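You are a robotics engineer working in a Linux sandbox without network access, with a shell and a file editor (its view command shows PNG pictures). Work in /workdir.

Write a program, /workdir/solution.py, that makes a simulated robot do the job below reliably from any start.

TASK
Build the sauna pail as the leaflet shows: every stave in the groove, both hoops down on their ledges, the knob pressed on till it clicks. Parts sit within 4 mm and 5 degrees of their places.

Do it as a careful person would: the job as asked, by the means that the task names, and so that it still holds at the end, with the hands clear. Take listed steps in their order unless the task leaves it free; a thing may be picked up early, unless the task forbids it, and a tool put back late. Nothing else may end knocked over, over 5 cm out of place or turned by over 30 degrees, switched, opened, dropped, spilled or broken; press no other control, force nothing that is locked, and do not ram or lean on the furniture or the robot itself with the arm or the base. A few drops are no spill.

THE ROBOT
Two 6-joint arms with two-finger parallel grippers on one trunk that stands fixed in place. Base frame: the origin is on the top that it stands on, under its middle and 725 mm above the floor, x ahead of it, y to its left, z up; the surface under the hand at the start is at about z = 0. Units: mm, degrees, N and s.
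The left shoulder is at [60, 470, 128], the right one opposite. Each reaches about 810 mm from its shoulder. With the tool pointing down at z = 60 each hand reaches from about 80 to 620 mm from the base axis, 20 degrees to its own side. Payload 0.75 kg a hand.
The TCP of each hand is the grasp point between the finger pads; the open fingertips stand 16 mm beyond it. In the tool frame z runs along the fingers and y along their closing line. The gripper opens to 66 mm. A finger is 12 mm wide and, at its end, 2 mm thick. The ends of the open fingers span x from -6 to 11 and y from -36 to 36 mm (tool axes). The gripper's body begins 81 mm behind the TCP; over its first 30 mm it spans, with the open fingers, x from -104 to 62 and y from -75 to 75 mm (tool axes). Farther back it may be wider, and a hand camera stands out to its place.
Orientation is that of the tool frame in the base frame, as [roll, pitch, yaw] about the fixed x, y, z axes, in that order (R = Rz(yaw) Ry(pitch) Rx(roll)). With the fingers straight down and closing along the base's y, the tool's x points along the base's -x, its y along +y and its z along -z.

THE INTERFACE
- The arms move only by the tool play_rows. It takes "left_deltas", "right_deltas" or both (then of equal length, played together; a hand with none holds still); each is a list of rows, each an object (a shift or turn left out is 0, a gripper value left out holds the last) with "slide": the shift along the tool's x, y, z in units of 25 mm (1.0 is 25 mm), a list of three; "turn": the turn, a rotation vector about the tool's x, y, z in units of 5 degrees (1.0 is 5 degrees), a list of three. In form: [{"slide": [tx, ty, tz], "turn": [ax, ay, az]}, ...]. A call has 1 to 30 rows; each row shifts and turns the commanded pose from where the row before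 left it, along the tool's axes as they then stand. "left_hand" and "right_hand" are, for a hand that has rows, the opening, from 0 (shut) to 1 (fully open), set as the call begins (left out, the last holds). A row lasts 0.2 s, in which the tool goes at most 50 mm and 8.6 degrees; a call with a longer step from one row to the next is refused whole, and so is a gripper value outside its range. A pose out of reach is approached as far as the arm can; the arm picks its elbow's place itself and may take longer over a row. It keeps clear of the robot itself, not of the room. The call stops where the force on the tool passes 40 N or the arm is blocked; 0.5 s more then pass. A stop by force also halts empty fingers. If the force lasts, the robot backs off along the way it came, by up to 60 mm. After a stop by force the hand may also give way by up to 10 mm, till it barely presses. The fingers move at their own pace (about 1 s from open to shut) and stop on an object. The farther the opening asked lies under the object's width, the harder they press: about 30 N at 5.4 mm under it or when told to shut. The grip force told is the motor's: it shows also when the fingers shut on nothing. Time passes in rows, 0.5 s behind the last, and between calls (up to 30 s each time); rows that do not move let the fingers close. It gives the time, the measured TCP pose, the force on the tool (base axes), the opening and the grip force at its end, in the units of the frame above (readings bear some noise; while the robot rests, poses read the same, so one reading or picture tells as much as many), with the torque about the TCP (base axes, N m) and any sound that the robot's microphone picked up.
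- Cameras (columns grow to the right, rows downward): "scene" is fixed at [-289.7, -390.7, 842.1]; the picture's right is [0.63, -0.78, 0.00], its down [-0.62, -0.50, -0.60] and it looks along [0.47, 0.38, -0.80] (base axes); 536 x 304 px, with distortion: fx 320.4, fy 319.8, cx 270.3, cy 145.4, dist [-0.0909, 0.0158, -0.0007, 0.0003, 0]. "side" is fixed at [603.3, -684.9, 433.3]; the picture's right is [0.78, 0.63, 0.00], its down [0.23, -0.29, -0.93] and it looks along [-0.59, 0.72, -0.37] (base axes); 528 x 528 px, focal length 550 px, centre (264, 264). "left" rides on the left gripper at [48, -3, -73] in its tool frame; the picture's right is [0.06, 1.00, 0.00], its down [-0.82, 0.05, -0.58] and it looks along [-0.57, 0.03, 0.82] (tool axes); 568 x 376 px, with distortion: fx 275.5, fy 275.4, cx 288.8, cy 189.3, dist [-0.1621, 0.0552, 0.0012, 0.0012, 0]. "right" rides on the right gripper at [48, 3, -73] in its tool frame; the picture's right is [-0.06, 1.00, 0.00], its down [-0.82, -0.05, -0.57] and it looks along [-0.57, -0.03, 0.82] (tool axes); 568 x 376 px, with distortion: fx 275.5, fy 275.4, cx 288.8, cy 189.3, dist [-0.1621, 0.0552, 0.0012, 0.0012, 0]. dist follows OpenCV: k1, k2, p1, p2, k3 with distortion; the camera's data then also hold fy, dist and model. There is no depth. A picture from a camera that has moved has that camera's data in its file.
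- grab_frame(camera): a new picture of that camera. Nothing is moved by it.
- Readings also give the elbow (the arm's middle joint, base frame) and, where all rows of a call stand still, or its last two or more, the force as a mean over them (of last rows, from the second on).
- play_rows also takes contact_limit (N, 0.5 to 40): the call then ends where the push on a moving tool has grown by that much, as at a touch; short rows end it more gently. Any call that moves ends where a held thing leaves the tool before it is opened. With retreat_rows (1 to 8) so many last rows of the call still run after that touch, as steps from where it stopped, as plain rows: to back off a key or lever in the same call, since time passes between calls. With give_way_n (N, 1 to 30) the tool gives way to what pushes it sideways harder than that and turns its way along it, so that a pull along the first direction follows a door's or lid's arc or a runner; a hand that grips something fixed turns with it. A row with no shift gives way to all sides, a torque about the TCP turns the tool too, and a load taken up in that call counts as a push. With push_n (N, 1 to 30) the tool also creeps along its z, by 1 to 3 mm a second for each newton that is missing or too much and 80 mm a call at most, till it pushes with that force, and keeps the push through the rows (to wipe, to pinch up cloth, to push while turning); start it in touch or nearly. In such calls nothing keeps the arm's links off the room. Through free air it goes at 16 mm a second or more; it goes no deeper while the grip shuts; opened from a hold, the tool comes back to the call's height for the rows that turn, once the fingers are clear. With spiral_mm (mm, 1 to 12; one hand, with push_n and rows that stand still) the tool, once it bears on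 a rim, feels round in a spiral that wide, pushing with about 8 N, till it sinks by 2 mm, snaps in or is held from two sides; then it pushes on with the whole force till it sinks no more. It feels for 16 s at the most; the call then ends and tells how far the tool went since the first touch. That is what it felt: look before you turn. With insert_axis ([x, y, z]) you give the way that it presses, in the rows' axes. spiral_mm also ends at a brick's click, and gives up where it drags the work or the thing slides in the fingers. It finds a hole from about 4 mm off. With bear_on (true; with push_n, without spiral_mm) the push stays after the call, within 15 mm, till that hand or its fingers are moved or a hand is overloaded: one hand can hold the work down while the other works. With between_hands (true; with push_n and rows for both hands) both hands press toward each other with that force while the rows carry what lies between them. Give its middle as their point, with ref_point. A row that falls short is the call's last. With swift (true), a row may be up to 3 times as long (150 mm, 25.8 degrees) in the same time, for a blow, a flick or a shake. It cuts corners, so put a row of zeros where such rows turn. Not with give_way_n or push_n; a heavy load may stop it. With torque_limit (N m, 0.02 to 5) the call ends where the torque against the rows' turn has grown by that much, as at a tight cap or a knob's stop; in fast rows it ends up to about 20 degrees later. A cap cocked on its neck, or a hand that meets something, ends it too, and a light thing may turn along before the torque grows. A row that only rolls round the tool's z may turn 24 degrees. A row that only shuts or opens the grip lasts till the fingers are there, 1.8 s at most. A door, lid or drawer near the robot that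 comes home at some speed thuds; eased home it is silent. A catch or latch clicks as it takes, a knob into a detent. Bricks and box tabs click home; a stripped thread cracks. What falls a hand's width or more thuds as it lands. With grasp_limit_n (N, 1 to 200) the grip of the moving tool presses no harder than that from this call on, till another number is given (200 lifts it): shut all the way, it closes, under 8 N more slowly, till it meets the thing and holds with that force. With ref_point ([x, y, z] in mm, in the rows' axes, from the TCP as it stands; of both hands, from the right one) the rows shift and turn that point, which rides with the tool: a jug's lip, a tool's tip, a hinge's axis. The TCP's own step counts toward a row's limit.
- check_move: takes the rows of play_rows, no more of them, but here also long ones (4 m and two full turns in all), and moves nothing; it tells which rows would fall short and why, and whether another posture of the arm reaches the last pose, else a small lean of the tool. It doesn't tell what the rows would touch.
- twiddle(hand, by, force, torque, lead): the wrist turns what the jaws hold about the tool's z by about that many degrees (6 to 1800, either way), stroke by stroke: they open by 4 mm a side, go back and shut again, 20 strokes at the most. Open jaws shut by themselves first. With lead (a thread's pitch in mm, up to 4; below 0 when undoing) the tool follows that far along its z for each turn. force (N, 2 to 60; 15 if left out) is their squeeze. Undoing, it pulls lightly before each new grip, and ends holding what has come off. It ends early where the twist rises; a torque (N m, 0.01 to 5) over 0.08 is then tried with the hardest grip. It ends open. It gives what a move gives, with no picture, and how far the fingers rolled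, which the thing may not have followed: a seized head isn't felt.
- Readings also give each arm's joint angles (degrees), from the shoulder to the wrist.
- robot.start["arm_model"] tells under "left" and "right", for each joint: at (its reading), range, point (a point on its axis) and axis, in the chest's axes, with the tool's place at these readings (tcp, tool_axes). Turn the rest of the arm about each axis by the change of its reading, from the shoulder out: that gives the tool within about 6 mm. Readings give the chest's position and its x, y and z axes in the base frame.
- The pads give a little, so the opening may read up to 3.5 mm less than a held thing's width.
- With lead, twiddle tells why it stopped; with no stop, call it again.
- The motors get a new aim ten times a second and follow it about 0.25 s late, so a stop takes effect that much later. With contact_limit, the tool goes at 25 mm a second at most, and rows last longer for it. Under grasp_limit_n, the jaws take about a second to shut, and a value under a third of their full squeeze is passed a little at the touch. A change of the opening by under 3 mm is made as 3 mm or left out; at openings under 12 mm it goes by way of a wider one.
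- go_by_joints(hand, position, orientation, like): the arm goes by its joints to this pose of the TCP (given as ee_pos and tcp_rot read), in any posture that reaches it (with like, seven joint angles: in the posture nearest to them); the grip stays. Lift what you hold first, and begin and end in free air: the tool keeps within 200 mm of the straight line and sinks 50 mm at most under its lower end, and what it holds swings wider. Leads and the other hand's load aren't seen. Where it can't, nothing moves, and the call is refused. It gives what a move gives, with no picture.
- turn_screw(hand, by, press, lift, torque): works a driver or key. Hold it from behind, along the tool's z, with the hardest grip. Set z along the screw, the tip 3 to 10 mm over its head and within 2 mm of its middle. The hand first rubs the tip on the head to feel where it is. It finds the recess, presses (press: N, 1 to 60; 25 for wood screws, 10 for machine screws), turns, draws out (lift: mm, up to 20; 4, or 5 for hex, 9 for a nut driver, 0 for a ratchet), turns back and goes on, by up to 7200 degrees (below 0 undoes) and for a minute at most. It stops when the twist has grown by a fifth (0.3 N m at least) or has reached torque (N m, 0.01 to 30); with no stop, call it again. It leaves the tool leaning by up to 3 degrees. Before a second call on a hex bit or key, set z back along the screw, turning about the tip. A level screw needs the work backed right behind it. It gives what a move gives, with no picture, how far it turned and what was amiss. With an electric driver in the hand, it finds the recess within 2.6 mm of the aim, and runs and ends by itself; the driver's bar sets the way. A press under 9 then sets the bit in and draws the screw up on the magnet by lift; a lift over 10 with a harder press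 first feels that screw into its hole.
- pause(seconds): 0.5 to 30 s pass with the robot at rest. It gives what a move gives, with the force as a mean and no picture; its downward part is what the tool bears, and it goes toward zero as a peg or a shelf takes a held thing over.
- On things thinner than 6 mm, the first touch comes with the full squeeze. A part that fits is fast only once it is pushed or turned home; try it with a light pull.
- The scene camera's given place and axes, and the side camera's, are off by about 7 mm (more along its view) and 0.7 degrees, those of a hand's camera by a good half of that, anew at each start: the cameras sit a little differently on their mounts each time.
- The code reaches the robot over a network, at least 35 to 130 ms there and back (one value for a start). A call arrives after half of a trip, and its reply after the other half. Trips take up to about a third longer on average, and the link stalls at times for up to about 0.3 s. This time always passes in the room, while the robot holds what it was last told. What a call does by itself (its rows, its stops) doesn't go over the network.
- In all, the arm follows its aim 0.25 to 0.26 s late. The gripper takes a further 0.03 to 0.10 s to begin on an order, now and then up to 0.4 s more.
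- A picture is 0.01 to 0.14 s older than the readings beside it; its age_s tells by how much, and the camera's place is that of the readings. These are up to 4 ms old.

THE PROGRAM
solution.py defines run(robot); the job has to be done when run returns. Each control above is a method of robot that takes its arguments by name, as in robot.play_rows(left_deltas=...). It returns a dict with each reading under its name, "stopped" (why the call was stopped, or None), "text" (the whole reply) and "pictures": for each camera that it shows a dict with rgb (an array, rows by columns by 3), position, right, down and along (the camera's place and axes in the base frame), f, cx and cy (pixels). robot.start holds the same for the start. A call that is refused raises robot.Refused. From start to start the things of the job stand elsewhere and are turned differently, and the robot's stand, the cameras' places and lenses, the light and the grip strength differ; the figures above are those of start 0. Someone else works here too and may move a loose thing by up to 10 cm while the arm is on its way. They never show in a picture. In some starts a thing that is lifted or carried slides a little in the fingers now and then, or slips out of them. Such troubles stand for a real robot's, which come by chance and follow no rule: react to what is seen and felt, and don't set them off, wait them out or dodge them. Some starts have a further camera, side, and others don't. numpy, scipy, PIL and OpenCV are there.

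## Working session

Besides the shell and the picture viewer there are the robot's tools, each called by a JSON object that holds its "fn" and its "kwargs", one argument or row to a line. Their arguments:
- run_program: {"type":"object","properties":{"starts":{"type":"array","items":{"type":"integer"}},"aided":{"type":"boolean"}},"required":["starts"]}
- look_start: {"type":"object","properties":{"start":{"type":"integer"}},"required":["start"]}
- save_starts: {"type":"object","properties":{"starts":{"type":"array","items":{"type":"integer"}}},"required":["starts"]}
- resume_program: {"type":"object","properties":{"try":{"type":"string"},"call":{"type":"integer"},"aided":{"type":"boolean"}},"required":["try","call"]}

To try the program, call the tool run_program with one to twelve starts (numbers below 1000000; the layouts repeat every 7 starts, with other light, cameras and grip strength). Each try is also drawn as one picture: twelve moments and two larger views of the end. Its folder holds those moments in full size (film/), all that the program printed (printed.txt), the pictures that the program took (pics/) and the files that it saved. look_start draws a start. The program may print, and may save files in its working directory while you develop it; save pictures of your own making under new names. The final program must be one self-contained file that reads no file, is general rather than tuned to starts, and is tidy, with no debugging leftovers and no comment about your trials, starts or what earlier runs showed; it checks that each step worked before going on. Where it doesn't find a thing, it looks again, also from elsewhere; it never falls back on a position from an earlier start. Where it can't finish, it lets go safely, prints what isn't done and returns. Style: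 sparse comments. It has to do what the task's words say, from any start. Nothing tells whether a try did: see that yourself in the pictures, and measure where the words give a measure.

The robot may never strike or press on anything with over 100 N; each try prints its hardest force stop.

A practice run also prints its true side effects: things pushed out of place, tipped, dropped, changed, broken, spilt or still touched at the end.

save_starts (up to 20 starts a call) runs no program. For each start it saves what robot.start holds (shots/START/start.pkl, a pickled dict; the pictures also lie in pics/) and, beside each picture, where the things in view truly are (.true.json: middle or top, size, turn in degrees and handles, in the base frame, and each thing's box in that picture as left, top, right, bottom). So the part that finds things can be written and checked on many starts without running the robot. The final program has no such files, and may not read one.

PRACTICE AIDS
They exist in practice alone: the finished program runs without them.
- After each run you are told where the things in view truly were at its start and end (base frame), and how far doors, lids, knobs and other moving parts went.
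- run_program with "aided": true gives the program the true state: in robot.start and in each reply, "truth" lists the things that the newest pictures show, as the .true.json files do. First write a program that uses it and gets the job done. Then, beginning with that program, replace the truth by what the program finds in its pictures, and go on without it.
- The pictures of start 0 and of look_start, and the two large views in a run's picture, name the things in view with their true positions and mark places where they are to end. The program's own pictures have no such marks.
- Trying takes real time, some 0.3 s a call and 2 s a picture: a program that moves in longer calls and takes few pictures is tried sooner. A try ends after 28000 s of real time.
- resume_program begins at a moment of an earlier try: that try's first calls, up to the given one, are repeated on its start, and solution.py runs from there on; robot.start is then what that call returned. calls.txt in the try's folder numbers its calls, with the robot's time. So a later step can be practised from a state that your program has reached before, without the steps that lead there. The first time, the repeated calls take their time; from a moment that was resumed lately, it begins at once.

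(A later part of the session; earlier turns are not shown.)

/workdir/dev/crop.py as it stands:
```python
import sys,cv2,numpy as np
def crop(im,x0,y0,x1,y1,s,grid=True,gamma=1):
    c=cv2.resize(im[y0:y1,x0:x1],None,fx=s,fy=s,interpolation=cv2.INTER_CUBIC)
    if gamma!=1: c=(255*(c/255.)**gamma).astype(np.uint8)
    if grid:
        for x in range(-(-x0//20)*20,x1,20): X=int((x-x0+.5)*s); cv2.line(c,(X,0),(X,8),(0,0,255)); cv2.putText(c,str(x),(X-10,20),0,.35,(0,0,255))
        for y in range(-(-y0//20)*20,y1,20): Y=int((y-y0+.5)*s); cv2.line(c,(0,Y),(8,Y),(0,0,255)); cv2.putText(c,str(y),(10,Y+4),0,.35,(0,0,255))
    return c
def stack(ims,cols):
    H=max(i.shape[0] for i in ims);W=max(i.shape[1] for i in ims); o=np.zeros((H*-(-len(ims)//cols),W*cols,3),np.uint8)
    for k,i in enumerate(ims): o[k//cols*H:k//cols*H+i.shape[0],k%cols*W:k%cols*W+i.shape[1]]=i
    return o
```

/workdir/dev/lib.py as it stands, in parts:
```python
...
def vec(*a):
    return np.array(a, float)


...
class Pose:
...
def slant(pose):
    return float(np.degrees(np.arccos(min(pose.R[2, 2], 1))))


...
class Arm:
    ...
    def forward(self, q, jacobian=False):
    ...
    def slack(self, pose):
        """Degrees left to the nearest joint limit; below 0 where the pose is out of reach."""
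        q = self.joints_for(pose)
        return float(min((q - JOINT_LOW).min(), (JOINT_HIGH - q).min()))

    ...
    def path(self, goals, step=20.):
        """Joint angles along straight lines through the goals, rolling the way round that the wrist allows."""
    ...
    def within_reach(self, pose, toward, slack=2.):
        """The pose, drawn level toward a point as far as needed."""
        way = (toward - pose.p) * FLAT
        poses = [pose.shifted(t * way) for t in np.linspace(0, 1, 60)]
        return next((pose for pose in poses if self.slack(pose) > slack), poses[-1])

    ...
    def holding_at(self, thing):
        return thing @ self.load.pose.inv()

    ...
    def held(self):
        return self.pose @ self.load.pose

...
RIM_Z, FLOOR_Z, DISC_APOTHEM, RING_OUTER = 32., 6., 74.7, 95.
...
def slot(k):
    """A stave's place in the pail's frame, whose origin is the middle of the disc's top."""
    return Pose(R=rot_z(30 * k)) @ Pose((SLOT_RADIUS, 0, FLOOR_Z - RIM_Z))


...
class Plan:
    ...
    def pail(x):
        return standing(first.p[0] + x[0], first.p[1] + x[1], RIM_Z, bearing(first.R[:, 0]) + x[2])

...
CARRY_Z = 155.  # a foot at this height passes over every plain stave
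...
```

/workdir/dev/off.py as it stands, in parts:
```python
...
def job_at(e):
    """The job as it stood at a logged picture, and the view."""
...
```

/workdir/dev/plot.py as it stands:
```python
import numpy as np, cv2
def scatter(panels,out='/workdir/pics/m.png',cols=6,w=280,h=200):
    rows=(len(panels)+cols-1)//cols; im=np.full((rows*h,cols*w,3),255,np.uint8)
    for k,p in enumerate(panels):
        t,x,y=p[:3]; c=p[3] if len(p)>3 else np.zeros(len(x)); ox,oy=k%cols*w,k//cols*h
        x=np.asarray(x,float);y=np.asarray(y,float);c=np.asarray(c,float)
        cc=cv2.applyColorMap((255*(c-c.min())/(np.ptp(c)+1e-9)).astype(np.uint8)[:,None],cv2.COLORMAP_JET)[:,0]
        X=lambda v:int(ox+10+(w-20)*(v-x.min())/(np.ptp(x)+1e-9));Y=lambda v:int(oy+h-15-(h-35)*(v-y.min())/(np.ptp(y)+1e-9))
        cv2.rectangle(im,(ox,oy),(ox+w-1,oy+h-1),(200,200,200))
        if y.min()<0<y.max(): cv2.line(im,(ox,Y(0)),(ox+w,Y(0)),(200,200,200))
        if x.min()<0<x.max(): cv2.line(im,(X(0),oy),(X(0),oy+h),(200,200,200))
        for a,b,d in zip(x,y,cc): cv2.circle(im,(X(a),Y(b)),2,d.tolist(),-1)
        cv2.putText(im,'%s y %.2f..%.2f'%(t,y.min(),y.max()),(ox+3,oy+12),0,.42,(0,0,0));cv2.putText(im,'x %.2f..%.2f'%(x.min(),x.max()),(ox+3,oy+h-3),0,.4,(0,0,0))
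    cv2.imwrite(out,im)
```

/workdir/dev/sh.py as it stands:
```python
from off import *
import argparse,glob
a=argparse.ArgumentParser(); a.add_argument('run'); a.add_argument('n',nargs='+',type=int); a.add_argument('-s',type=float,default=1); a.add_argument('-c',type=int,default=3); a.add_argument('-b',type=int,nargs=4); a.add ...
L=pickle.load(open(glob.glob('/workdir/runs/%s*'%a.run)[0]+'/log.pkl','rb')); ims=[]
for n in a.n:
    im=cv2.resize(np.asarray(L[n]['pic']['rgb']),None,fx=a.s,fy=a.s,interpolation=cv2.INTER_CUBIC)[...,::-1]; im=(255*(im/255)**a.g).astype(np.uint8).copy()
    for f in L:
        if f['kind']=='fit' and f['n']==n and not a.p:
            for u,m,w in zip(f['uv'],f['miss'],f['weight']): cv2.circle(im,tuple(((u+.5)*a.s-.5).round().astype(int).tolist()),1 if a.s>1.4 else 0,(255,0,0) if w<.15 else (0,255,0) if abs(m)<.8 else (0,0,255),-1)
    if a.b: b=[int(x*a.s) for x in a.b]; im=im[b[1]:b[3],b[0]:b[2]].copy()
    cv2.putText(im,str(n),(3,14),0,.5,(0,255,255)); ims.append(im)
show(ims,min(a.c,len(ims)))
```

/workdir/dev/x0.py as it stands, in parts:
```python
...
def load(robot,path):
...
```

```bash
cd /workdir/runs; n=$(grep -n "saved step4" 043_start105/notes.txt | cut -d: -f1); sed -n "$n,\$p" 043_start105/notes.txt | cut -c1-220
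```

```text
saved step4 call 396
   scene 925
scene hoop [ 43.82 249.77   9.  ]
   pic 929 left call 399
   hoop copper hoop 0.82 155 [ 32.2  256.23  -2.76]
== hoop (np.float64(1.9038327714284264), 1, 0) 10.00 90
   pic 934 left call 401
   near 0.71 45 63 [-0.72 -2.48  0.5 ]
     inch [-0. -0. -9.] -> [ 0.14  0.51 -0.02] [ 0.12 -0.07 -0.32]
     inch [-0. -0. -7.] -> [-0.25 -0.5   0.8 ] [ 0.13 -0.07 -0.42]
     inch [-0. -0. -4.] -> [-0.44 -0.4   0.16] [ 0.13 -0.04 -0.36]
   tip [119.97 269.03   3.16]
   width 2.10
   pic 950 left call 408
   lifted 0.76 32 0.97 [ 0.16 -0.21  0.2 ]
   !! left ['stopped in row 4 (left hand): the held thing left the tool; the commanded pose is now the measured one']
   TROUBLE the copper hoop slipped out of the left hand
   pic 965 left call 415
   wall 0.91 234 [232.38  -0.03 133.61] [ 0.16 -0.31 15.3 ] +- [0.11 0.32 0.22]
   on pail 0.29 61 [ -1.37  -1.53 130.66] tilt [0.29 6.79] +- [0.72 1.1  2.02]
   scene 977
scene hoop [ 55.82 249.77   9.  ]
   pic 981 left call 422
   hoop copper hoop 0.75 141 [ 43.81 255.84  -2.86]
== hoop (np.float64(3.0), 1, 0) 30.00 90
   pic 1034 left call 424
   near 0.61 33 54 [-0.41 -1.49  0.2 ]
     inch [-0. -0. -9.] -> [ 0.08 -1.12  1.48] [-1.08 -0.   -0.16]
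     inch [-0. -0. -7.] -> [ 0.38 -0.62  0.15] [-1.11  0.01 -0.2 ]
     inch [-0. -0. -4.] -> [ 0.38  0.06 -1.29] [-1.11 -0.02 -0.19]
   tip [121.99 299.56   1.71]
   width 2.40
   pic 1050 left call 431
   lifted 0.85 29 -13.72 [ 1.67 -1.32  0.03]
   TROUBLE the copper hoop has slid in the fingers
     inch [-0. -0. -6.] -> [ 0.07 -0.68  0.5 ] [-0.45  0.02 -0.35]
     inch [-0. -0. -7.] -> [ 0.73 -1.23 -0.82] [-0.5   0.04 -0.39]
     inch [-0. -0. -6.] -> [ 1.27 -2.25 -0.33] [-0.54  0.03 -0.32]
   pic 1073 left call 442
   wall 0.90 232 [232.74  -0.22 133.51] [ 0.14 -0.27 15.08] +- [0.11 0.32 0.21]
   on pail 0.29 60 [ -1.81  -1.53 132.71] tilt [0.7 8. ] +- [0.75 1.06 2.3 ]
   scene 1085
scene hoop [ 55.82 251.77   9.  ]
   pic 1089 left call 449
   hoop copper hoop 0.86 161 [ 45.42 256.14  -3.17]
== hoop (np.float64(3.0), 1, 0) 30.00 90
   pic 1094 left call 451
   near 0.61 36 59 [-0.68 -2.16  0.12]
     inch [-0. -0. -9.] -> [-0.17 -1.86  0.81] [-0.61 -0.03 -0.15]
     inch [-0. -0. -7.] -> [-0.59 -0.92  0.1 ] [-0.61 -0.01 -0.09]
     inch [-0. -0. -4.] -> [-0.65 -0.89  0.22] [-0.64  0.   -0.07]
   tip [122.29 298.23   3.22]
   width 2.40
   pic 1110 left call 458
   lifted 0.85 28 -13.75 [ 1.91 -1.46  0.  ]
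   TROUBLE the copper hoop has slid in the fingers
     inch [-0. -0. -6.] -> [ 1.33 -0.79  0.83] [-0.61 -0.16 -0.02]
     inch [-0. -0. -7.] -> [0.42 0.61 0.65] [-0.57 -0.12  0.08]
     inch [-0. -0. -6.] -> [ 0.68 -0.42  0.2 ] [-0.62 -0.12  0.08]
   pic 1133 left call 469
   wall 0.93 238 [232.56  -0.32 133.57] [ 0.1  -0.29 15.21] +- [0.11 0.32 0.21]
   on pail 0.30 62 [ -0.89  -1.31 130.29] tilt [0.01 6.49] +- [0.75 1.09 2.12]
   scene 1145
scene hoop [ 57.82 251.77   9.  ]
   pic 1149 left call 476
   hoop copper hoop 0.79 147 [ 45.31 256.77  -2.96]
== hoop (np.float64(3.0), 1, 0) 30.00 90
   pic 1202 left call 478
   near 0.74 45 61 [-0.6  -2.87  0.36]
     inch [-0. -0. -9.] -> [ 0.45 -0.9   1.26] [-0.46 -0.21 -0.04]
     inch [-0. -0. -7.] -> [ 0.37 -0.66 -0.32] [-0.47 -0.18  0.03]
     inch [-0. -0. -4.] -> [ 0.6  -0.89 -0.02] [-0.41 -0.18 -0.02]
   tip [123.51 298.16   2.98]
   width 2.40
   pic 1218 left call 485
   lifted 0.88 29 -13.73 [ 1.74 -1.82 -0.  ]
   TROUBLE the copper hoop has slid in the fingers
STOPPED the copper hoop has slid in the fingers
     inch [-0. -0. -6.] -> [-0.21 -0.7   0.42] [-0.42 -0.14 -0.06]
     inch [-0. -0. -7.] -> [-0.23  0.35  0.55] [-0.33 -0.19 -0.04]
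     inch [-0. -0. -6.] -> [ 0.1  -0.02  0.37] [-0.37 -0.17 -0.17]
```

```bash
cd /workdir/dev; python3 sh.py 043_start105 950 1050 1110 1218 -c 2 -s 1.2; cp ../pics/m.png ../pics/m1.png; python3 sh.py 043_start104 472 487 498 517 530 551 -c 3 -s .9; ls ../runs/042_start105/pics | tail -32 | tr '\n' ' '; ls ../runs/042_start111/pics | tail -24 | tr '\n' ' '
```

```text
457_left.json 457_left.png 464_left.json 464_left.png 466_left.json 466_left.png 470_right.json 470_right.png 471_right.json 471_right.png 474_right.json 474_right.png 481_right.json 481_right.png 486_left.json 486_left.png 487_right.json 487_right.png 492_right.json 492_right.png 497_left.json 497_left.png 498_right.json 498_right.png 502_right.json 502_right.png 508_left.json 508_left.png 509_right.json 509_right.png 513_right.json 513_right.png 541_left.json 541_left.png 548_left.json 548_left.png 553_left.json 553_left.png 554_right.json 554_right.png 560_right.json 560_right.png 561_scene.json 561_scene.png 563_right.json 563_right.png 565_right.json 565_right.png 570_right.json 570_right.png 571_scene.json 571_scene.png 573_right.json 573_right.png 575_right.json 575_right.png 
```

View /workdir/pics/m1.png

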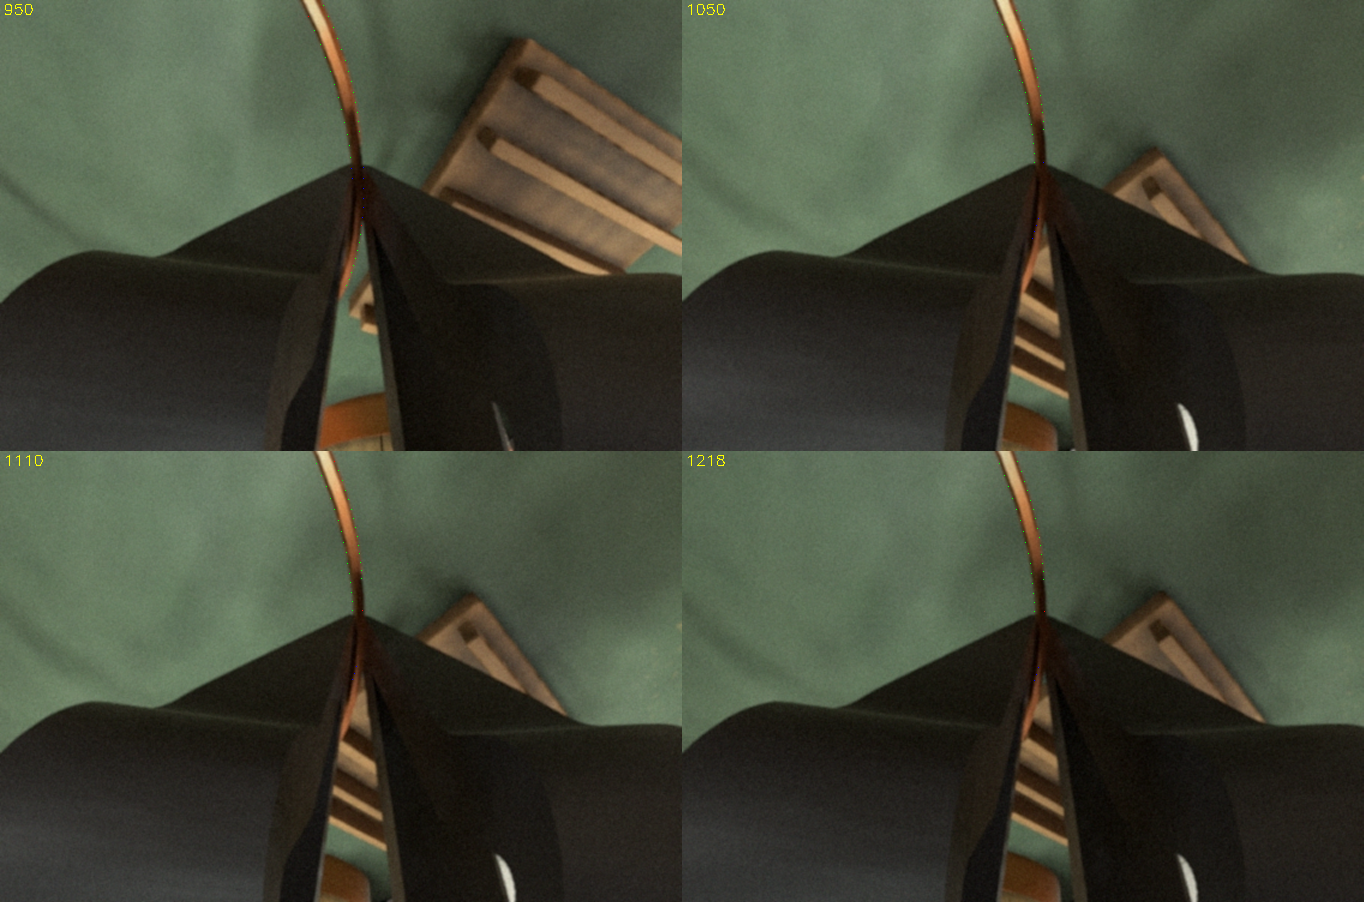

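View /workdir/pics/m.png

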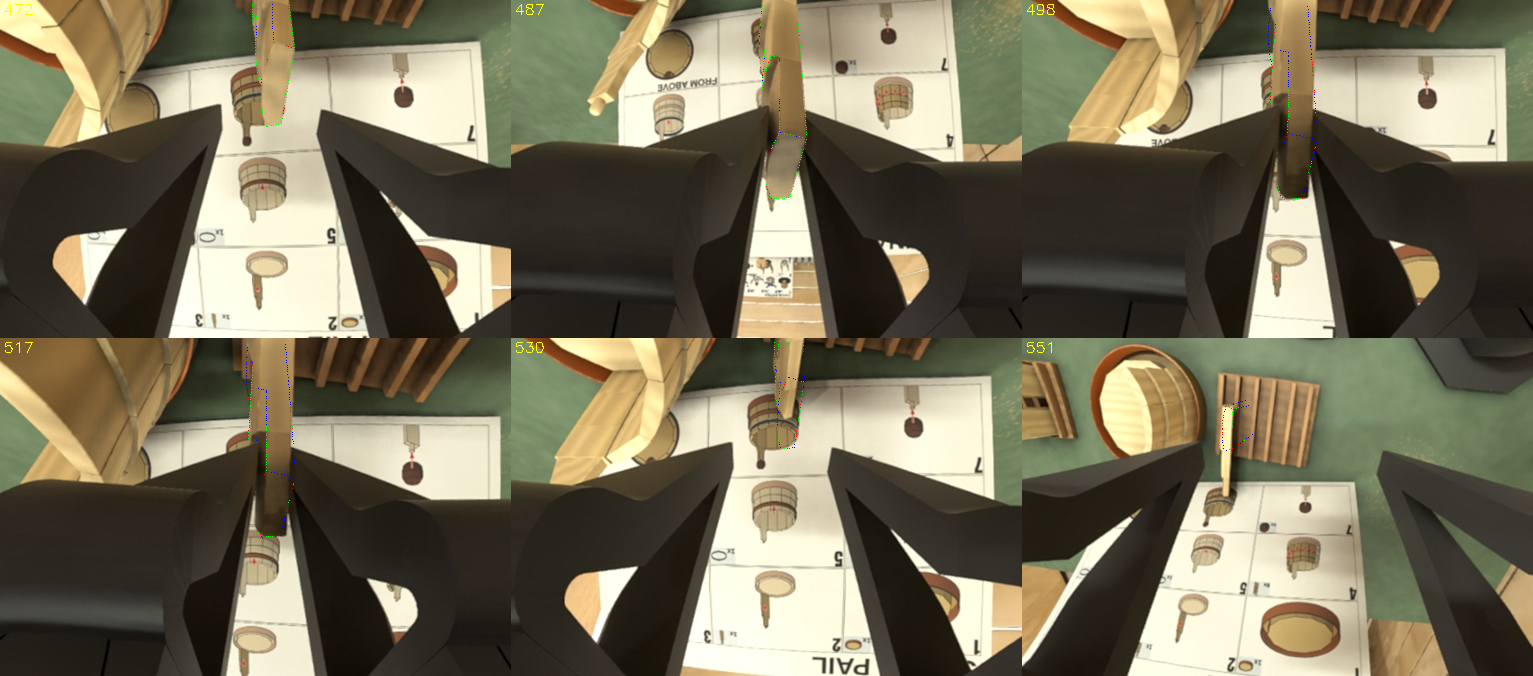

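```bash
cd /workdir/dev; ls; cat b.sh; cat src/00_head.py | sed -n 1,60p | grep -n "DBG"; cat src/90_run.py; ls x*.py; cat off.py
```

```text
a1.py
a2.py
a3.py
a4.py
a5.py
a6.py
a7.py
a8.py
b.sh
base0.py
base1.py
build.py
crop.py
d1.py
ed.py
final_042.py
g1.py
g2.py
g3.py
g4.py
g5.py
h1.py
h2.py
h3.py
h4.py
h5.py
h6.py
h7.py
h8.py
h9.py
i1.py
i2.py
i3.py
j1.py
j2.py
k1.py
k2.py
k3.py
k4.py
kin.py
l1.py
l2.py
last.sh
lib.py
m1.py
m2.py
mont.py
off.py
plot.py
pp.py
rep.py
sh.py
src
src_031
src_033
src_037
src_038
src_041
src_old
t1.py
t2.py
t3.py
t4.py
t5.py
t6.py
t7.py
t8.py
t9.py
t_a.py
t_b.py
t_c.py
t_d.py
t_e.py
t_f.py
t_h.py
t_rack.py
tidy.py
vis1.py
x0.py
x1.py
x2.py
x3.py
x4.py
x5.py
x6.py
x7.py
#!/bin/sh
cd /workdir; python3 dev/build.py dev/x0.py "$@"
4:import pickle  #DBG
11:np.set_printoptions(precision=2, suppress=True, linewidth=200)  #DBG
12:LOG = []  #DBG
13:NOTES = []  #DBG
14:CALLS = [0]  #DBG
15:def note(*a): NOTES.append(' '.join('%.2f' % x if isinstance(x, float) else str(x) for x in a))  #DBG

    # ------------------------------------------------------------ the whole job

    def get_ready(self):
        self.attempt(self.calibrate)
        for arm in self.arms:
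            self.attempt(self.find_rack, arm)
            self.park(arm)
        self.attempt(self.move_pail)

    def steps(self):
        left, right = self.arms
        return [('finding the bottom', self.get_ready),
                ('the handle stave', lambda: self.stave(left, 0)),
                ('the left staves', lambda: self.staves(left, (1, 2, 3, 4, 5))),
                ('the right staves', lambda: self.staves(right, (6, 7, 11, 10, 8, 9))),
                ('the copper hoop', lambda: self.attempt(self.move_hoop, left, COPPER_HOOP)),
                ('the black hoop', lambda: self.attempt(self.move_hoop, right, BLACK_HOOP)),
                ('the knob', lambda: self.attempt(self.move_knob))]


def run(robot):
    job = Job(robot)
    steps = job.steps()
    try:
        while steps:
            steps[0][1]()
            save(job, 'step%d' % (8 - len(steps)))  #DBG
            steps.pop(0)
        print('The pail is built.')
    except (Trouble, robot.Refused) as trouble:
        print(f'Stopped, as {trouble}. Not done: {", ".join(name for name, _ in steps)}.')
        note('STOPPED', trouble)  #DBG
    try:
        job.let_go()
    except (Trouble, robot.Refused) as trouble:
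        print(f'The hands may not be clear, as {trouble}.')
x0.py
x1.py
x2.py
x3.py
x4.py
x5.py
x6.py
x7.py
import sys,pickle; sys.path.insert(0,'/workdir/dev')
from lib import *
import lib
from crop import stack
from plot import scatter
class Fake:
    def __init__(s,n): s.start=pickle.load(open('/workdir/shots/%d/start.pkl'%n,'rb'))
    def grab_frame(s,camera): return {'pictures':{camera:s.next}}
def flush(): print('\n'.join(NOTES)); NOTES.clear()
def draw(view,fits=(),pts=(),s=2,box=None,gamma=1,text=None):
    im=cv2.resize(view.rgb,None,fx=s,fy=s,interpolation=cv2.INTER_CUBIC).clip(0,255); im=(255*(im/255)**gamma).astype(np.uint8)[...,::-1].copy()
    dot=lambda u,c:cv2.circle(im,tuple(((u+.5)*s-.5).round().astype(int).tolist()),1,c,-1)
    for f in fits:
        for o in f.outlines:
            if o.view.rgb is not view.rgb: continue
            for u,m,w in zip(view.project(f.pose(o.points)),o.misses(f.pose),o.weight): dot(u,(255,0,0) if w<.15 else (0,255,0) if abs(m)<.8 else (0,0,255))
    for P in pts:
        for u in view.project(P):
            if view.inside(u,-1): dot(u,(255,0,255))
    if box is not None: im=im[int(box[1]*s):int(box[3]*s),int(box[0]*s):int(box[2]*s)].copy()
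    if text: cv2.putText(im,text,(3,12),0,.45,(0,255,255))
    return im
def show(ims,cols): cv2.imwrite('/workdir/pics/m.png',stack(ims,cols))
def view_of(e):
    v=View(e['pic'])
    if 'pose' in e:
        v.pose=Pose(*e['pose']); v.tool=v.pose@Pose(*e['mount']).inv(); v.q=e['q']
        v.fingers=[(FINGERS[s],v.tool@Pose((0,s*e['width']/2,0))) for s in (1,-1)]
    return v
exec(open('/workdir/dev/x0.py').read())
def things(T): return T['things'] if isinstance(T,dict) else T
def job_at(e):
    """The job as it stood at a logged picture, and the view."""
    J=Job(Fake(0)); d=e['job']; P=lambda p:p and Pose(*p); sh=lambda n:HANDLE if n=='h' else STAVE
    J.pail,J.pail_at_first,J.knob=P(d['pail']),P(d['first']),P(d['knob']); J.placed={k:(sh(n),P(p)) for k,(n,p) in d['placed'].items()}
    for a in J.arms:
        if a.name in d['racks']: J.racks[a]=P(d['racks'][a.name])
        J.racked[a]=[(sh(n),P(p)) for n,p in d['racked'][a.name]]; a.q=a.inverse(P(d['tool'][a.name]))
        h=d['held'][a.name]
        if h: a.load=Load(BY_NAME[h[0]],a.pose.inv()@P(h[1]),None,0)
    return J,getattr(J,e['h']),view_of(e)
def notes_of(run,pattern):
    import re,glob
    for r in sorted(glob.glob('/workdir/runs/%s*'%run)):
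        L=pickle.load(open(r+'/log.pkl','rb')); k=None
        for l in open(r+'/notes.txt').read().split('\n'):
            if l.startswith('=='): k=l.split()[2] if 'slot' in l else l.split()[1]
            if l.startswith('   pic'): n=int(l.split()[1])
            if re.search(pattern,l): yield r.split('start')[1],k,n,L,re.sub(r'\s+',' ',l)
```

```bash
cd /workdir/dev; cat x0.py; cat x7.py; cat > p1.py <<'E'
from off import *
L=pickle.load(open('/workdir/runs/043_start104/log.pkl','rb'))
J,arm,v=job_at(L[487])
print('pail',J.pail.p,'rack',J.racks[arm].p,'held',arm.held.p, 'q',arm.q)
for e in L[487:499]:
    print(e['kind'], {k:e[k] for k in e if k not in('kind','pic','job','uv','miss','weight','truth')} if e['kind']!='fit' else '')
k=5
def tool(out, aside, height): return arm.holding_at(J.pail @ slot(k) @ Pose((out, aside, RIM_Z - FLOOR_Z + height)))
def wide_of(height): return next((t for t in (tool(out, 0, height) for out in (15, 11, 8)) if arm.slack(t) > 0), tool(5, 0, height))
origin=J.racks[arm]@J.racked[arm][0][1]
goal=arm.within_reach(wide_of(CARRY_Z-RIM_Z),origin.p,0)
for i,q in enumerate(arm.path([goal],25)):
    T=arm.forward(q); S=T@arm.load.pose
    print(i,q.round(1),'tcp',T.p.round(),'foot',S.p.round(),round(slant(S),1), 'cam',T(arm.mount.p).round(),'body',T(vec(-104,0,-81)).round())
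E
python3 p1.py
```

```text
def save(J,tag,**extra):
    P=lambda p:(p.p,p.R); nm=lambda s:'h' if s is HANDLE else 's'
    d=dict(racks={a.name:P(p) for a,p in J.racks.items()},pail=P(J.pail),first=P(J.pail_at_first),placed={k:(nm(s),P(p)) for k,(s,p) in J.placed.items()},racked={a.name:[(nm(s),P(p)) for s,p in v] for a,v in J.racked.items()},
      arms={a.name:dict(off=a.offsets,mount=P(a.mount),smount=P(a.stated_mount),cmd=P(a.command),opening=a.opening,load=a.load and (a.load.shape.name,P(a.load.pose),P(a.load.origin),a.load.width),reply={k:v for k,v in a.reply.items() if k not in('pictures','truth')}) for a in J.arms},calls=CALLS[0],
      start={k:v for k,v in getattr(J,'_start',J.robot.start).items() if k!='truth'},extra={k:P(v) if isinstance(v,Pose) else v for k,v in extra.items()})
    pickle.dump(d,open('state_%s.pkl'%tag,'wb')); note('saved',tag,'call',CALLS[0])

def load(robot,path):
    d=pickle.load(open(path,'rb')); sh=lambda n:HANDLE if n=='h' else STAVE
    class R0: start=d['start']
    J=Job(R0()); J._start=d['start']; J.extra={k:Pose(*v) if isinstance(v,tuple) else v for k,v in d.get('extra',{}).items()}; J.robot=robot; CALLS[0]=d['calls']
    for a in J.arms:
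        e=d['arms'][a.name]; a.robot=robot; a.offsets=e['off']; a.mount=Pose(*e['mount']); a.command=Pose(*e['cmd']); a.opening=e['opening']; a.read(e['reply'])
        J.racked[a]=[(sh(n),Pose(*p)) for n,p in d['racked'][a.name]]
        if e.get('load'): n,p,o,w=e['load']; a.load=Load(BY_NAME[n],Pose(*p),Pose(*o),w)
    J.racks={a:Pose(*d.get('racks',{'left':((277,193,12),np.eye(3)),'right':((291,-280,12),np.eye(3))})[a.name]) for a in J.arms if a.name in d.get('racks',('left','right'))}
    J.pail=Pose(*d['pail']); J.pail_at_first=Pose(*d.get('first',((205,-28,32),np.eye(3)))); J.placed={k:(sh(n),Pose(*p)) for k,(n,p) in d['placed'].items()}
    return J

_init=Job.__init__; _look=Arm.look
def __init__(self,robot):
    global JOB; _init(self,robot); JOB=self
def look(self):
    v=_look(self); J=JOB; P=lambda p:p and (p.p,p.R); nm=lambda s:'h' if s is HANDLE else 's'
    LOG[v.n]['job']=dict(pail=P(J.pail),first=P(J.pail_at_first),knob=P(J.knob),racks={a.name:P(p) for a,p in J.racks.items()},placed={k:(nm(s),P(p)) for k,(s,p) in J.placed.items()},racked={a.name:[(nm(s),P(p)) for s,p in x] for a,x in J.racked.items()},
        held={a.name:a.load and (a.load.shape.name,P(a.held)) for a in J.arms},tool={a.name:P(a.pose) for a in J.arms})
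    return v
Job.__init__=__init__; Arm.look=look
BY_NAME={s.name:s for s in (STAVE,HANDLE,KNOB,COPPER_HOOP,BLACK_HOOP)}


def run(robot):
    global JOB
    J=JOB=load(robot,'/workdir/runs/037_start29/state_step4.pkl')
    r=robot.pause(seconds=.5)
    for a in J.arms:
        a.read(r); a.command=a.reading; a.jump(a.pose.shifted(10*UP))
    J.carried.add(COPPER_HOOP)
    try:
        for name,step in J.steps()[4:]: step()
    except Trouble as t: print('STOP',t)
    J.let_go()
pail [225.92 -31.62  31.93] rack [226.19 180.79  12.  ] held [250.92 131.4  153.03] q [ 73.39  -1.81  87.29 -24.02  84.97  69.93]
pic {'h': 'left', 'q': array([ 73.79,  -1.65,  87.37, -24.4 ,  82.73,  69.17]), 'width': 8.7, 'pose': (array([181.5 , 127.04, 317.66]), array([[ 0.02,  0.49,  0.87],
       [ 1.  ,  0.02, -0.04],
       [-0.03,  0.87, -0.49]])), 'off': array([-0.38, -0.14, -0.12,  0.39,  2.27,  0.77]), 'mount': (array([ 39.19,  -5.51, -67.82]), array([[ 0.05, -0.82, -0.57],
       [ 1.  ,  0.04,  0.02],
       [ 0.  , -0.57,  0.82]])), 'smount': (array([ 47.07,  -2.7 , -72.29]), array([[ 0.06, -0.82, -0.57],
       [ 1.  ,  0.05,  0.03],
       [ 0.  , -0.57,  0.82]])), 'n': 200}
fit 
truth {}
move {'h': 'left', 'q': array([ 75.6 ,   9.23,  73.06,  11.59,  72.88, -29.69]), 'rep': {'stopped': None, 'text': "clock: 356.4\nleft_ee_pos: [144.2, -11.9, 277.4]\nleft_tcp_rot: [177.9, 27.3, 75.2]\nleft_force: [-4.4, 14.5, -8.2]\nleft_ft_torque: [-0.26, -0.15, 0.15]\nleft_width: 8.7\nleft_finger_force: 33.2\nleft_joint angles: [75.6, 9.3, 0.0, 73.1, 11.6, 72.9, -29.7]\nleft_elbow: [86.8, 366.0, 415.2]\nright_ee_pos: [244.2, -398.6, 312.8]\nright_tcp_rot: [177.6, -0.8, 178.1]\nright_force: [0.0, 0.1, 0.2]\nright_ft_torque: [-0.01, 0.02, 0.01]\nright_width: 66.0\nright_finger_force: 0.1\nright_joint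 angles: [18.6, -28.1, 0.0, 100.3, 2.7, 107.7, 21.2]\nright_elbow: [-24.0, -497.9, 421.0]\nleft joints allow a turn about the tool's z of: [140.0, -200.0]\nchest position: [0.1, -0.1, 128.0]\nchest axes: [[1.0, 0.0, 0.0], [0.0, 1.0, 0.0], [0.0, 0.0, 1.0]]", 'clock': 356.4, 'left_ee_pos': [144.2, -11.9, 277.4], 'left_tcp_rot': [177.9, 27.3, 75.2], 'left_force': [-4.4, 14.5, -8.2], 'left_ft_torque': [-0.26, -0.15, 0.15], 'left_width': 8.7, 'left_finger_force': 33.2, 'left_joint angles': [75.6, 9.3, 0.0, 73.1, 11.6, 72.9, -29.7], 'left_elbow': [86.8, 366.0, 415.2], 'right_ee_pos': [244.2, -398.6, 312.8], 'right_tcp_rot': [177.6, -0.8, 178.1], 'right_force': [0.0, 0.1, 0.2], 'right_ft_torque': [-0.01, 0.02, 0.01], 'right_width': 66.0, 'right_finger_force': 0.1, 'right_joint angles': [18.6, -28.1, 0.0, 100.3, 2.7, 107.7, 21.2], 'right_elbow': [-24.0, -497.9, 421.0], "left joints allow a turn about the tool's z of": [140.0, -200.0], 'chest position': [0.1, -0.1, 128.0], 'chest axes': [[1.0, 0.0, 0.0], [0.0, 1.0, 0.0], [0.0, 0.0, 1.0]]}, 'cmd': (array([142.86, -13.07, 283.91]), array([[ 0.23,  0.97, -0.08],
       [ 0.85, -0.24, -0.47],
       [-0.47,  0.04, -0.88]]))}
truth {}
move {'h': 'left', 'q': array([ 76.41,   7.05,  85.59,  14.33,  57.59, -33.37]), 'rep': {'stopped': 'stopped in row 8 (left hand): the force on the tool passed its limit at 40 N (the readings are from after the stop); the commanded pose is now the measured one', 'text': "clock: 358.6\nleft_ee_pos: [135.8, -21.1, 236.4]\nleft_tcp_rot: [176.1, 32.5, 73.6]\nleft_force: [-0.5, 0.7, -7.0]\nleft_ft_torque: [-0.23, -0.16, 0.06]\nleft_width: 8.8\nleft_finger_force: 32.8\nleft_joint angles: [76.4, 7.1, 0.0, 85.6, 14.3, 57.6, -33.4]\nleft_elbow: [83.0, 377.0, 418.1]\nright_ee_pos: [244.2, -398.6, 312.8]\nright_tcp_rot: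 [177.6, -0.8, 178.1]\nright_force: [-0.8, -0.7, 0.1]\nright_ft_torque: [0.01, -0.01, 0.02]\nright_width: 66.0\nright_finger_force: 0.1\nright_joint angles: [18.6, -28.1, 0.0, 100.3, 2.7, 107.7, 21.2]\nright_elbow: [-24.0, -497.9, 421.0]\nleft joints allow a turn about the tool's z of: [140.0, -200.0]\nchest position: [0.1, -0.1, 128.0]\nchest axes: [[1.0, 0.0, 0.0], [0.0, 1.0, 0.0], [0.0, 0.0, 1.0]]\nstops so far: 1, the hardest at 40 N\nstopped in row 8 (left hand): the force on the tool passed its limit at 40 N (the readings are from after the stop); the commanded pose is now the measured one", 'clock': 358.6, 'left_ee_pos': [135.8, -21.1, 236.4], 'left_tcp_rot': [176.1, 32.5, 73.6], 'left_force': [-0.5, 0.7, -7.0], 'left_ft_torque': [-0.23, -0.16, 0.06], 'left_width': 8.8, 'left_finger_force': 32.8, 'left_joint angles': [76.4, 7.1, 0.0, 85.6, 14.3, 57.6, -33.4], 'left_elbow': [83.0, 377.0, 418.1], 'right_ee_pos': [244.2, -398.6, 312.8], 'right_tcp_rot': [177.6, -0.8, 178.1], 'right_force': [-0.8, -0.7, 0.1], 'right_ft_torque': [0.01, -0.01, 0.02], 'right_width': 66.0, 'right_finger_force': 0.1, 'right_joint angles': [18.6, -28.1, 0.0, 100.3, 2.7, 107.7, 21.2], 'right_elbow': [-24.0, -497.9, 421.0], "left joints allow a turn about the tool's z of": [140.0, -200.0], 'chest position': [0.1, -0.1, 128.0], 'chest axes': [[1.0, 0.0, 0.0], [0.0, 1.0, 0.0], [0.0, 0.0, 1.0]], 'stops so far': '1, the hardest at 40 N', 'stopped in row 8 (left hand)': 'the force on the tool passed its limit at 40 N (the readings are from after the stop); the commanded pose is now the measured one'}, 'cmd': (array([141.35, -12.8 , 186.94]), array([[ 0.23,  0.97, -0.08],
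       [ 0.85, -0.24, -0.46],
       [-0.47,  0.04, -0.88]]))}
truth {}
move {'h': 'left', 'q': array([ 73.88,  -3.75,  86.29, -23.8 ,  83.6 ,  69.3 ]), 'rep': {'stopped': None, 'text': "clock: 363.3\nleft_ee_pos: [243.4, 124.3, 293.0]\nleft_tcp_rot: [-175.2, 27.1, 176.8]\nleft_force: [-2.1, 8.7, -6.7]\nleft_ft_torque: [-0.32, -0.04, -0.18]\nleft_width: 8.5\nleft_finger_force: 33.3\nleft_joint angles: [73.9, -3.7, 0.0, 86.3, -23.8, 83.6, 69.3]\nleft_elbow: [70.8, 432.0, 431.0]\nright_ee_pos: [244.2, -398.6, 312.9]\nright_tcp_rot: [177.6, -0.8, 178.1]\nright_force: [-0.5, 0.1, 0.5]\nright_ft_torque: [0.0, -0.01, -0.02]\nright_width: 66.0\nright_finger_force: 0.1\nright_joint angles: [18.6, -28.1, 0.0, 100.3, 2.7, 107.7, 21.2]\nright_elbow: [-24.0, -497.9, 421.0]\nleft joints allow a turn about the tool's z of: [240.0, -100.0]\nchest position: [0.1, -0.1, 128.0]\nchest axes: [[1.0, 0.0, 0.0], [0.0, 1.0, 0.0], [0.0, 0.0, 1.0]]\nstops so far: 1, the hardest at 40 N", 'clock': 363.3, 'left_ee_pos': [243.4, 124.3, 293.0], 'left_tcp_rot': [-175.2, 27.1, 176.8], 'left_force': [-2.1, 8.7, -6.7], 'left_ft_torque': [-0.32, -0.04, -0.18], 'left_width': 8.5, 'left_finger_force': 33.3, 'left_joint angles': [73.9, -3.7, 0.0, 86.3, -23.8, 83.6, 69.3], 'left_elbow': [70.8, 432.0, 431.0], 'right_ee_pos': [244.2, -398.6, 312.9], 'right_tcp_rot': [177.6, -0.8, 178.1], 'right_force': [-0.5, 0.1, 0.5], 'right_ft_torque': [0.0, -0.01, -0.02], 'right_width': 66.0, 'right_finger_force': 0.1, 'right_joint angles': [18.6, -28.1, 0.0, 100.3, 2.7, 107.7, 21.2], 'right_elbow': [-24.0, -497.9, 421.0], "left joints allow a turn about the tool's z of": [240.0, -100.0], 'chest position': [0.1, -0.1, 128.0], 'chest axes': [[1.0, 0.0, 0.0], [0.0, 1.0, 0.0], [0.0, 0.0, 1.0]], 'stops so far': '1, the hardest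 at 40 N'}, 'cmd': (array([247.46, 120.01, 282.37]), array([[-0.89,  0.09,  0.46],
       [ 0.06,  1.  , -0.08],
       [-0.46, -0.04, -0.89]]))}
truth {}
move {'h': 'left', 'q': array([ 74.03,  -1.83, 105.34, -25.99,  64.55,  78.31]), 'rep': {'stopped': None, 'text': "clock: 367.1\nleft_ee_pos: [242.6, 119.4, 182.0]\nleft_tcp_rot: [-175.2, 26.8, 176.6]\nleft_force: [0.0, -0.3, 5.9]\nleft_mean force: [0.28, -0.6, 5.69]\nleft_ft_torque: [0.29, 0.15, 0.18]\nleft_width: 8.5\nleft_finger_force: 32.9\nleft_joint angles: [74.0, -1.8, 0.0, 105.3, -26.0, 64.5, 78.3]\nleft_elbow: [73.9, 422.0, 429.9]\nright_ee_pos: [244.2, -398.6, 312.9]\nright_tcp_rot: [177.6, -0.8, 178.1]\nright_force: [0.6, 0.0, 0.1]\nright_mean force: [-0.09, -0.01, 0.13]\nright_ft_torque: [-0.01, 0.02, 0.0]\nright_width: 66.0\nright_finger_force: 0.0\nright_joint angles: [18.6, -28.1, 0.0, 100.3, 2.7, 107.7, 21.2]\nright_elbow: [-24.0, -497.9, 421.0]\nleft joints allow a turn about the tool's z of: [250.0, -90.0]\nchest position: [0.1, -0.1, 128.0]\nchest axes: [[1.0, 0.0, 0.0], [0.0, 1.0, 0.0], [0.0, 0.0, 1.0]]\nstops so far: 1, the hardest at 40 N", 'clock': 367.1, 'left_ee_pos': [242.6, 119.4, 182.0], 'left_tcp_rot': [-175.2, 26.8, 176.6], 'left_force': [0.0, -0.3, 5.9], 'left_mean force': [0.28, -0.6, 5.69], 'left_ft_torque': [0.29, 0.15, 0.18], 'left_width': 8.5, 'left_finger_force': 32.9, 'left_joint angles': [74.0, -1.8, 0.0, 105.3, -26.0, 64.5, 78.3], 'left_elbow': [73.9, 422.0, 429.9], 'right_ee_pos': [244.2, -398.6, 312.9], 'right_tcp_rot': [177.6, -0.8, 178.1], 'right_force': [0.6, 0.0, 0.1], 'right_mean force': [-0.09, -0.01, 0.13], 'right_ft_torque': [-0.01, 0.02, 0.0], 'right_width': 66.0, 'right_finger_force': 0.0, 'right_joint angles': [18.6, -28.1, 0.0, 100.3, 2.7, 107.7, 21.2], 'right_elbow':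 [-24.0, -497.9, 421.0], "left joints allow a turn about the tool's z of": [250.0, -90.0], 'chest position': [0.1, -0.1, 128.0], 'chest axes': [[1.0, 0.0, 0.0], [0.0, 1.0, 0.0], [0.0, 0.0, 1.0]], 'stops so far': '1, the hardest at 40 N'}, 'cmd': (array([244.34, 119.38, 167.27]), array([[-0.89,  0.1 ,  0.45],
       [ 0.07,  0.99, -0.08],
       [-0.45, -0.04, -0.89]]))}
truth {}
pic {'h': 'left', 'q': array([ 74.16,  -1.83, 105.44, -26.07,  64.55,  78.6 ]), 'width': 8.5, 'pose': (array([177.42, 128.42, 225.32]), array([[ 0.02,  0.49,  0.87],
       [ 1.  ,  0.06, -0.05],
       [-0.08,  0.87, -0.48]])), 'off': array([-0.38, -0.14, -0.12,  0.39,  2.27,  0.77]), 'mount': (array([ 39.19,  -5.51, -67.82]), array([[ 0.05, -0.82, -0.57],
       [ 1.  ,  0.04,  0.02],
       [ 0.  , -0.57,  0.82]])), 'smount': (array([ 47.07,  -2.7 , -72.29]), array([[ 0.06, -0.82, -0.57],
       [ 1.  ,  0.05,  0.03],
       [ 0.  , -0.57,  0.82]])), 'n': 204}
0 [ 74.3  -2.3  87.8 -23.   82.7  64.6] tcp [239. 119. 274.] foot [244. 122. 153.] 0.6 cam [166. 130. 318.] body [297. 110. 392.]
1 [ 75.   -2.7  88.2 -21.8  80.4  59.1] tcp [232. 110. 274.] foot [237. 113. 153.] 0.5 cam [160. 129. 318.] body [288.  94. 392.]
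2 [ 75.6  -2.9  88.5 -20.3  78.3  53.4] tcp [225. 101. 274.] foot [230. 103. 153.] 0.5 cam [156. 128. 318.] body [279.  79. 392.]
3 [ 76.   -3.   88.6 -18.5  76.2  47.4] tcp [218.  92. 274.] foot [223.  94. 154.] 0.4 cam [152. 127. 318.] body [268.  64. 392.]
4 [ 76.3  -3.   88.5 -16.5  74.4  41.1] tcp [210.  83. 274.] foot [216.  84. 154.] 0.4 cam [149. 126. 319.] body [257.  49. 392.]
5 [ 76.5  -2.7  88.2 -14.2  72.7  34.6] tcp [203.  74. 274.] foot [209.  75. 154.] 0.3 cam [147. 123. 319.] body [246.  35. 393.]
6 [ 76.5  -2.3  87.8 -11.6  71.4  27.9] tcp [196.  66. 274.] foot [202.  65. 154.] 0.3 cam [146. 121. 319.] body [234.  21. 393.]
7 [76.5 -1.7 87.  -8.9 70.3 21. ] tcp [189.  57. 275.] foot [195.  55. 154.] 0.3 cam [146. 117. 319.] body [221.   8. 393.]
8 [76.5 -0.9 86.1 -5.9 69.6 13.9] tcp [181.  48. 275.] foot [188.  46. 154.] 0.2 cam [146. 113. 319.] body [208.  -4. 393.]
9 [76.4  0.1 84.8 -2.9 69.3  6.7] tcp [174.  39. 275.] foot [180.  36. 154.] 0.2 cam [146. 108. 319.] body [194. -16. 393.]
10 [76.2  1.4 83.3  0.3 69.4 -0.5] tcp [167.  30. 275.] foot [173.  27. 154.] 0.1 cam [147. 101. 319.] body [180. -27. 393.]
11 [76.1  2.9 81.4  3.4 70.  -7.7] tcp [160.  21. 275.] foot [165.  17. 154.] 0.1 cam [148.  94. 319.] body [166. -37. 393.]
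12 [ 76.    4.6  79.2   6.4  71.  -14.7] tcp [153.  12. 275.] foot [158.   8. 155.] 0.0 cam [149.  86. 319.] body [152. -46. 393.]
13 [ 75.9   6.6  76.6   9.2  72.5 -21.6] tcp [145.   3. 275.] foot [150.  -2. 155.] 0.0 cam [151.  77. 319.] body [138. -55. 394.]
14 [ 76.    8.9  73.6  11.9  74.5 -28.2] tcp [138.  -6. 275.] foot [142. -11. 155.] 0.1 cam [152.  67. 320.] body [124. -62. 394.]
```

```bash
cd /workdir/dev; cat > mm.py <<'E'
import sys,cv2,glob; sys.path.insert(0,'/workdir/dev')
from crop import stack
run=sys.argv[1]; s=float(sys.argv[2]); c=int(sys.argv[3]); ims=[]
for n in sys.argv[4:]:
    f=glob.glob('/workdir/runs/%s/pics/%s_*.png'%(run,n))[0]; im=cv2.resize(cv2.imread(f),(568,376)); im=cv2.resize(im,None,fx=s,fy=s); cv2.putText(im,f.split('/')[-1],(3,14),0,.5,(0,255,255)); ims.append(im)
cv2.imwrite('/workdir/pics/m.png',stack(ims,c))
E
python3 mm.py 042_start105 .9 3 466 470 481 486 487 492; cp ../pics/m.png ../pics/m1.png;  python3 mm.py 042_start111 .9 3 563 565 571 573 575; cat ../runs/042_start111/pics/575_right.json | head -c 600
```

```text
{"position": [52.4, -145.1, 59.0], "right": [-0.2828, -0.9571, 0.0628], "down": [0.0914, 0.0382, 0.9951], "along": [-0.9548, 0.2871, 0.0767], "f": 275.5, "cx": 288.8, "cy": 189.3, "fy": 275.4, "dist": [-0.1621, 0.0552, 0.0012, 0.0012, 0], "model": "radial", "age_s": 0.021}
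```

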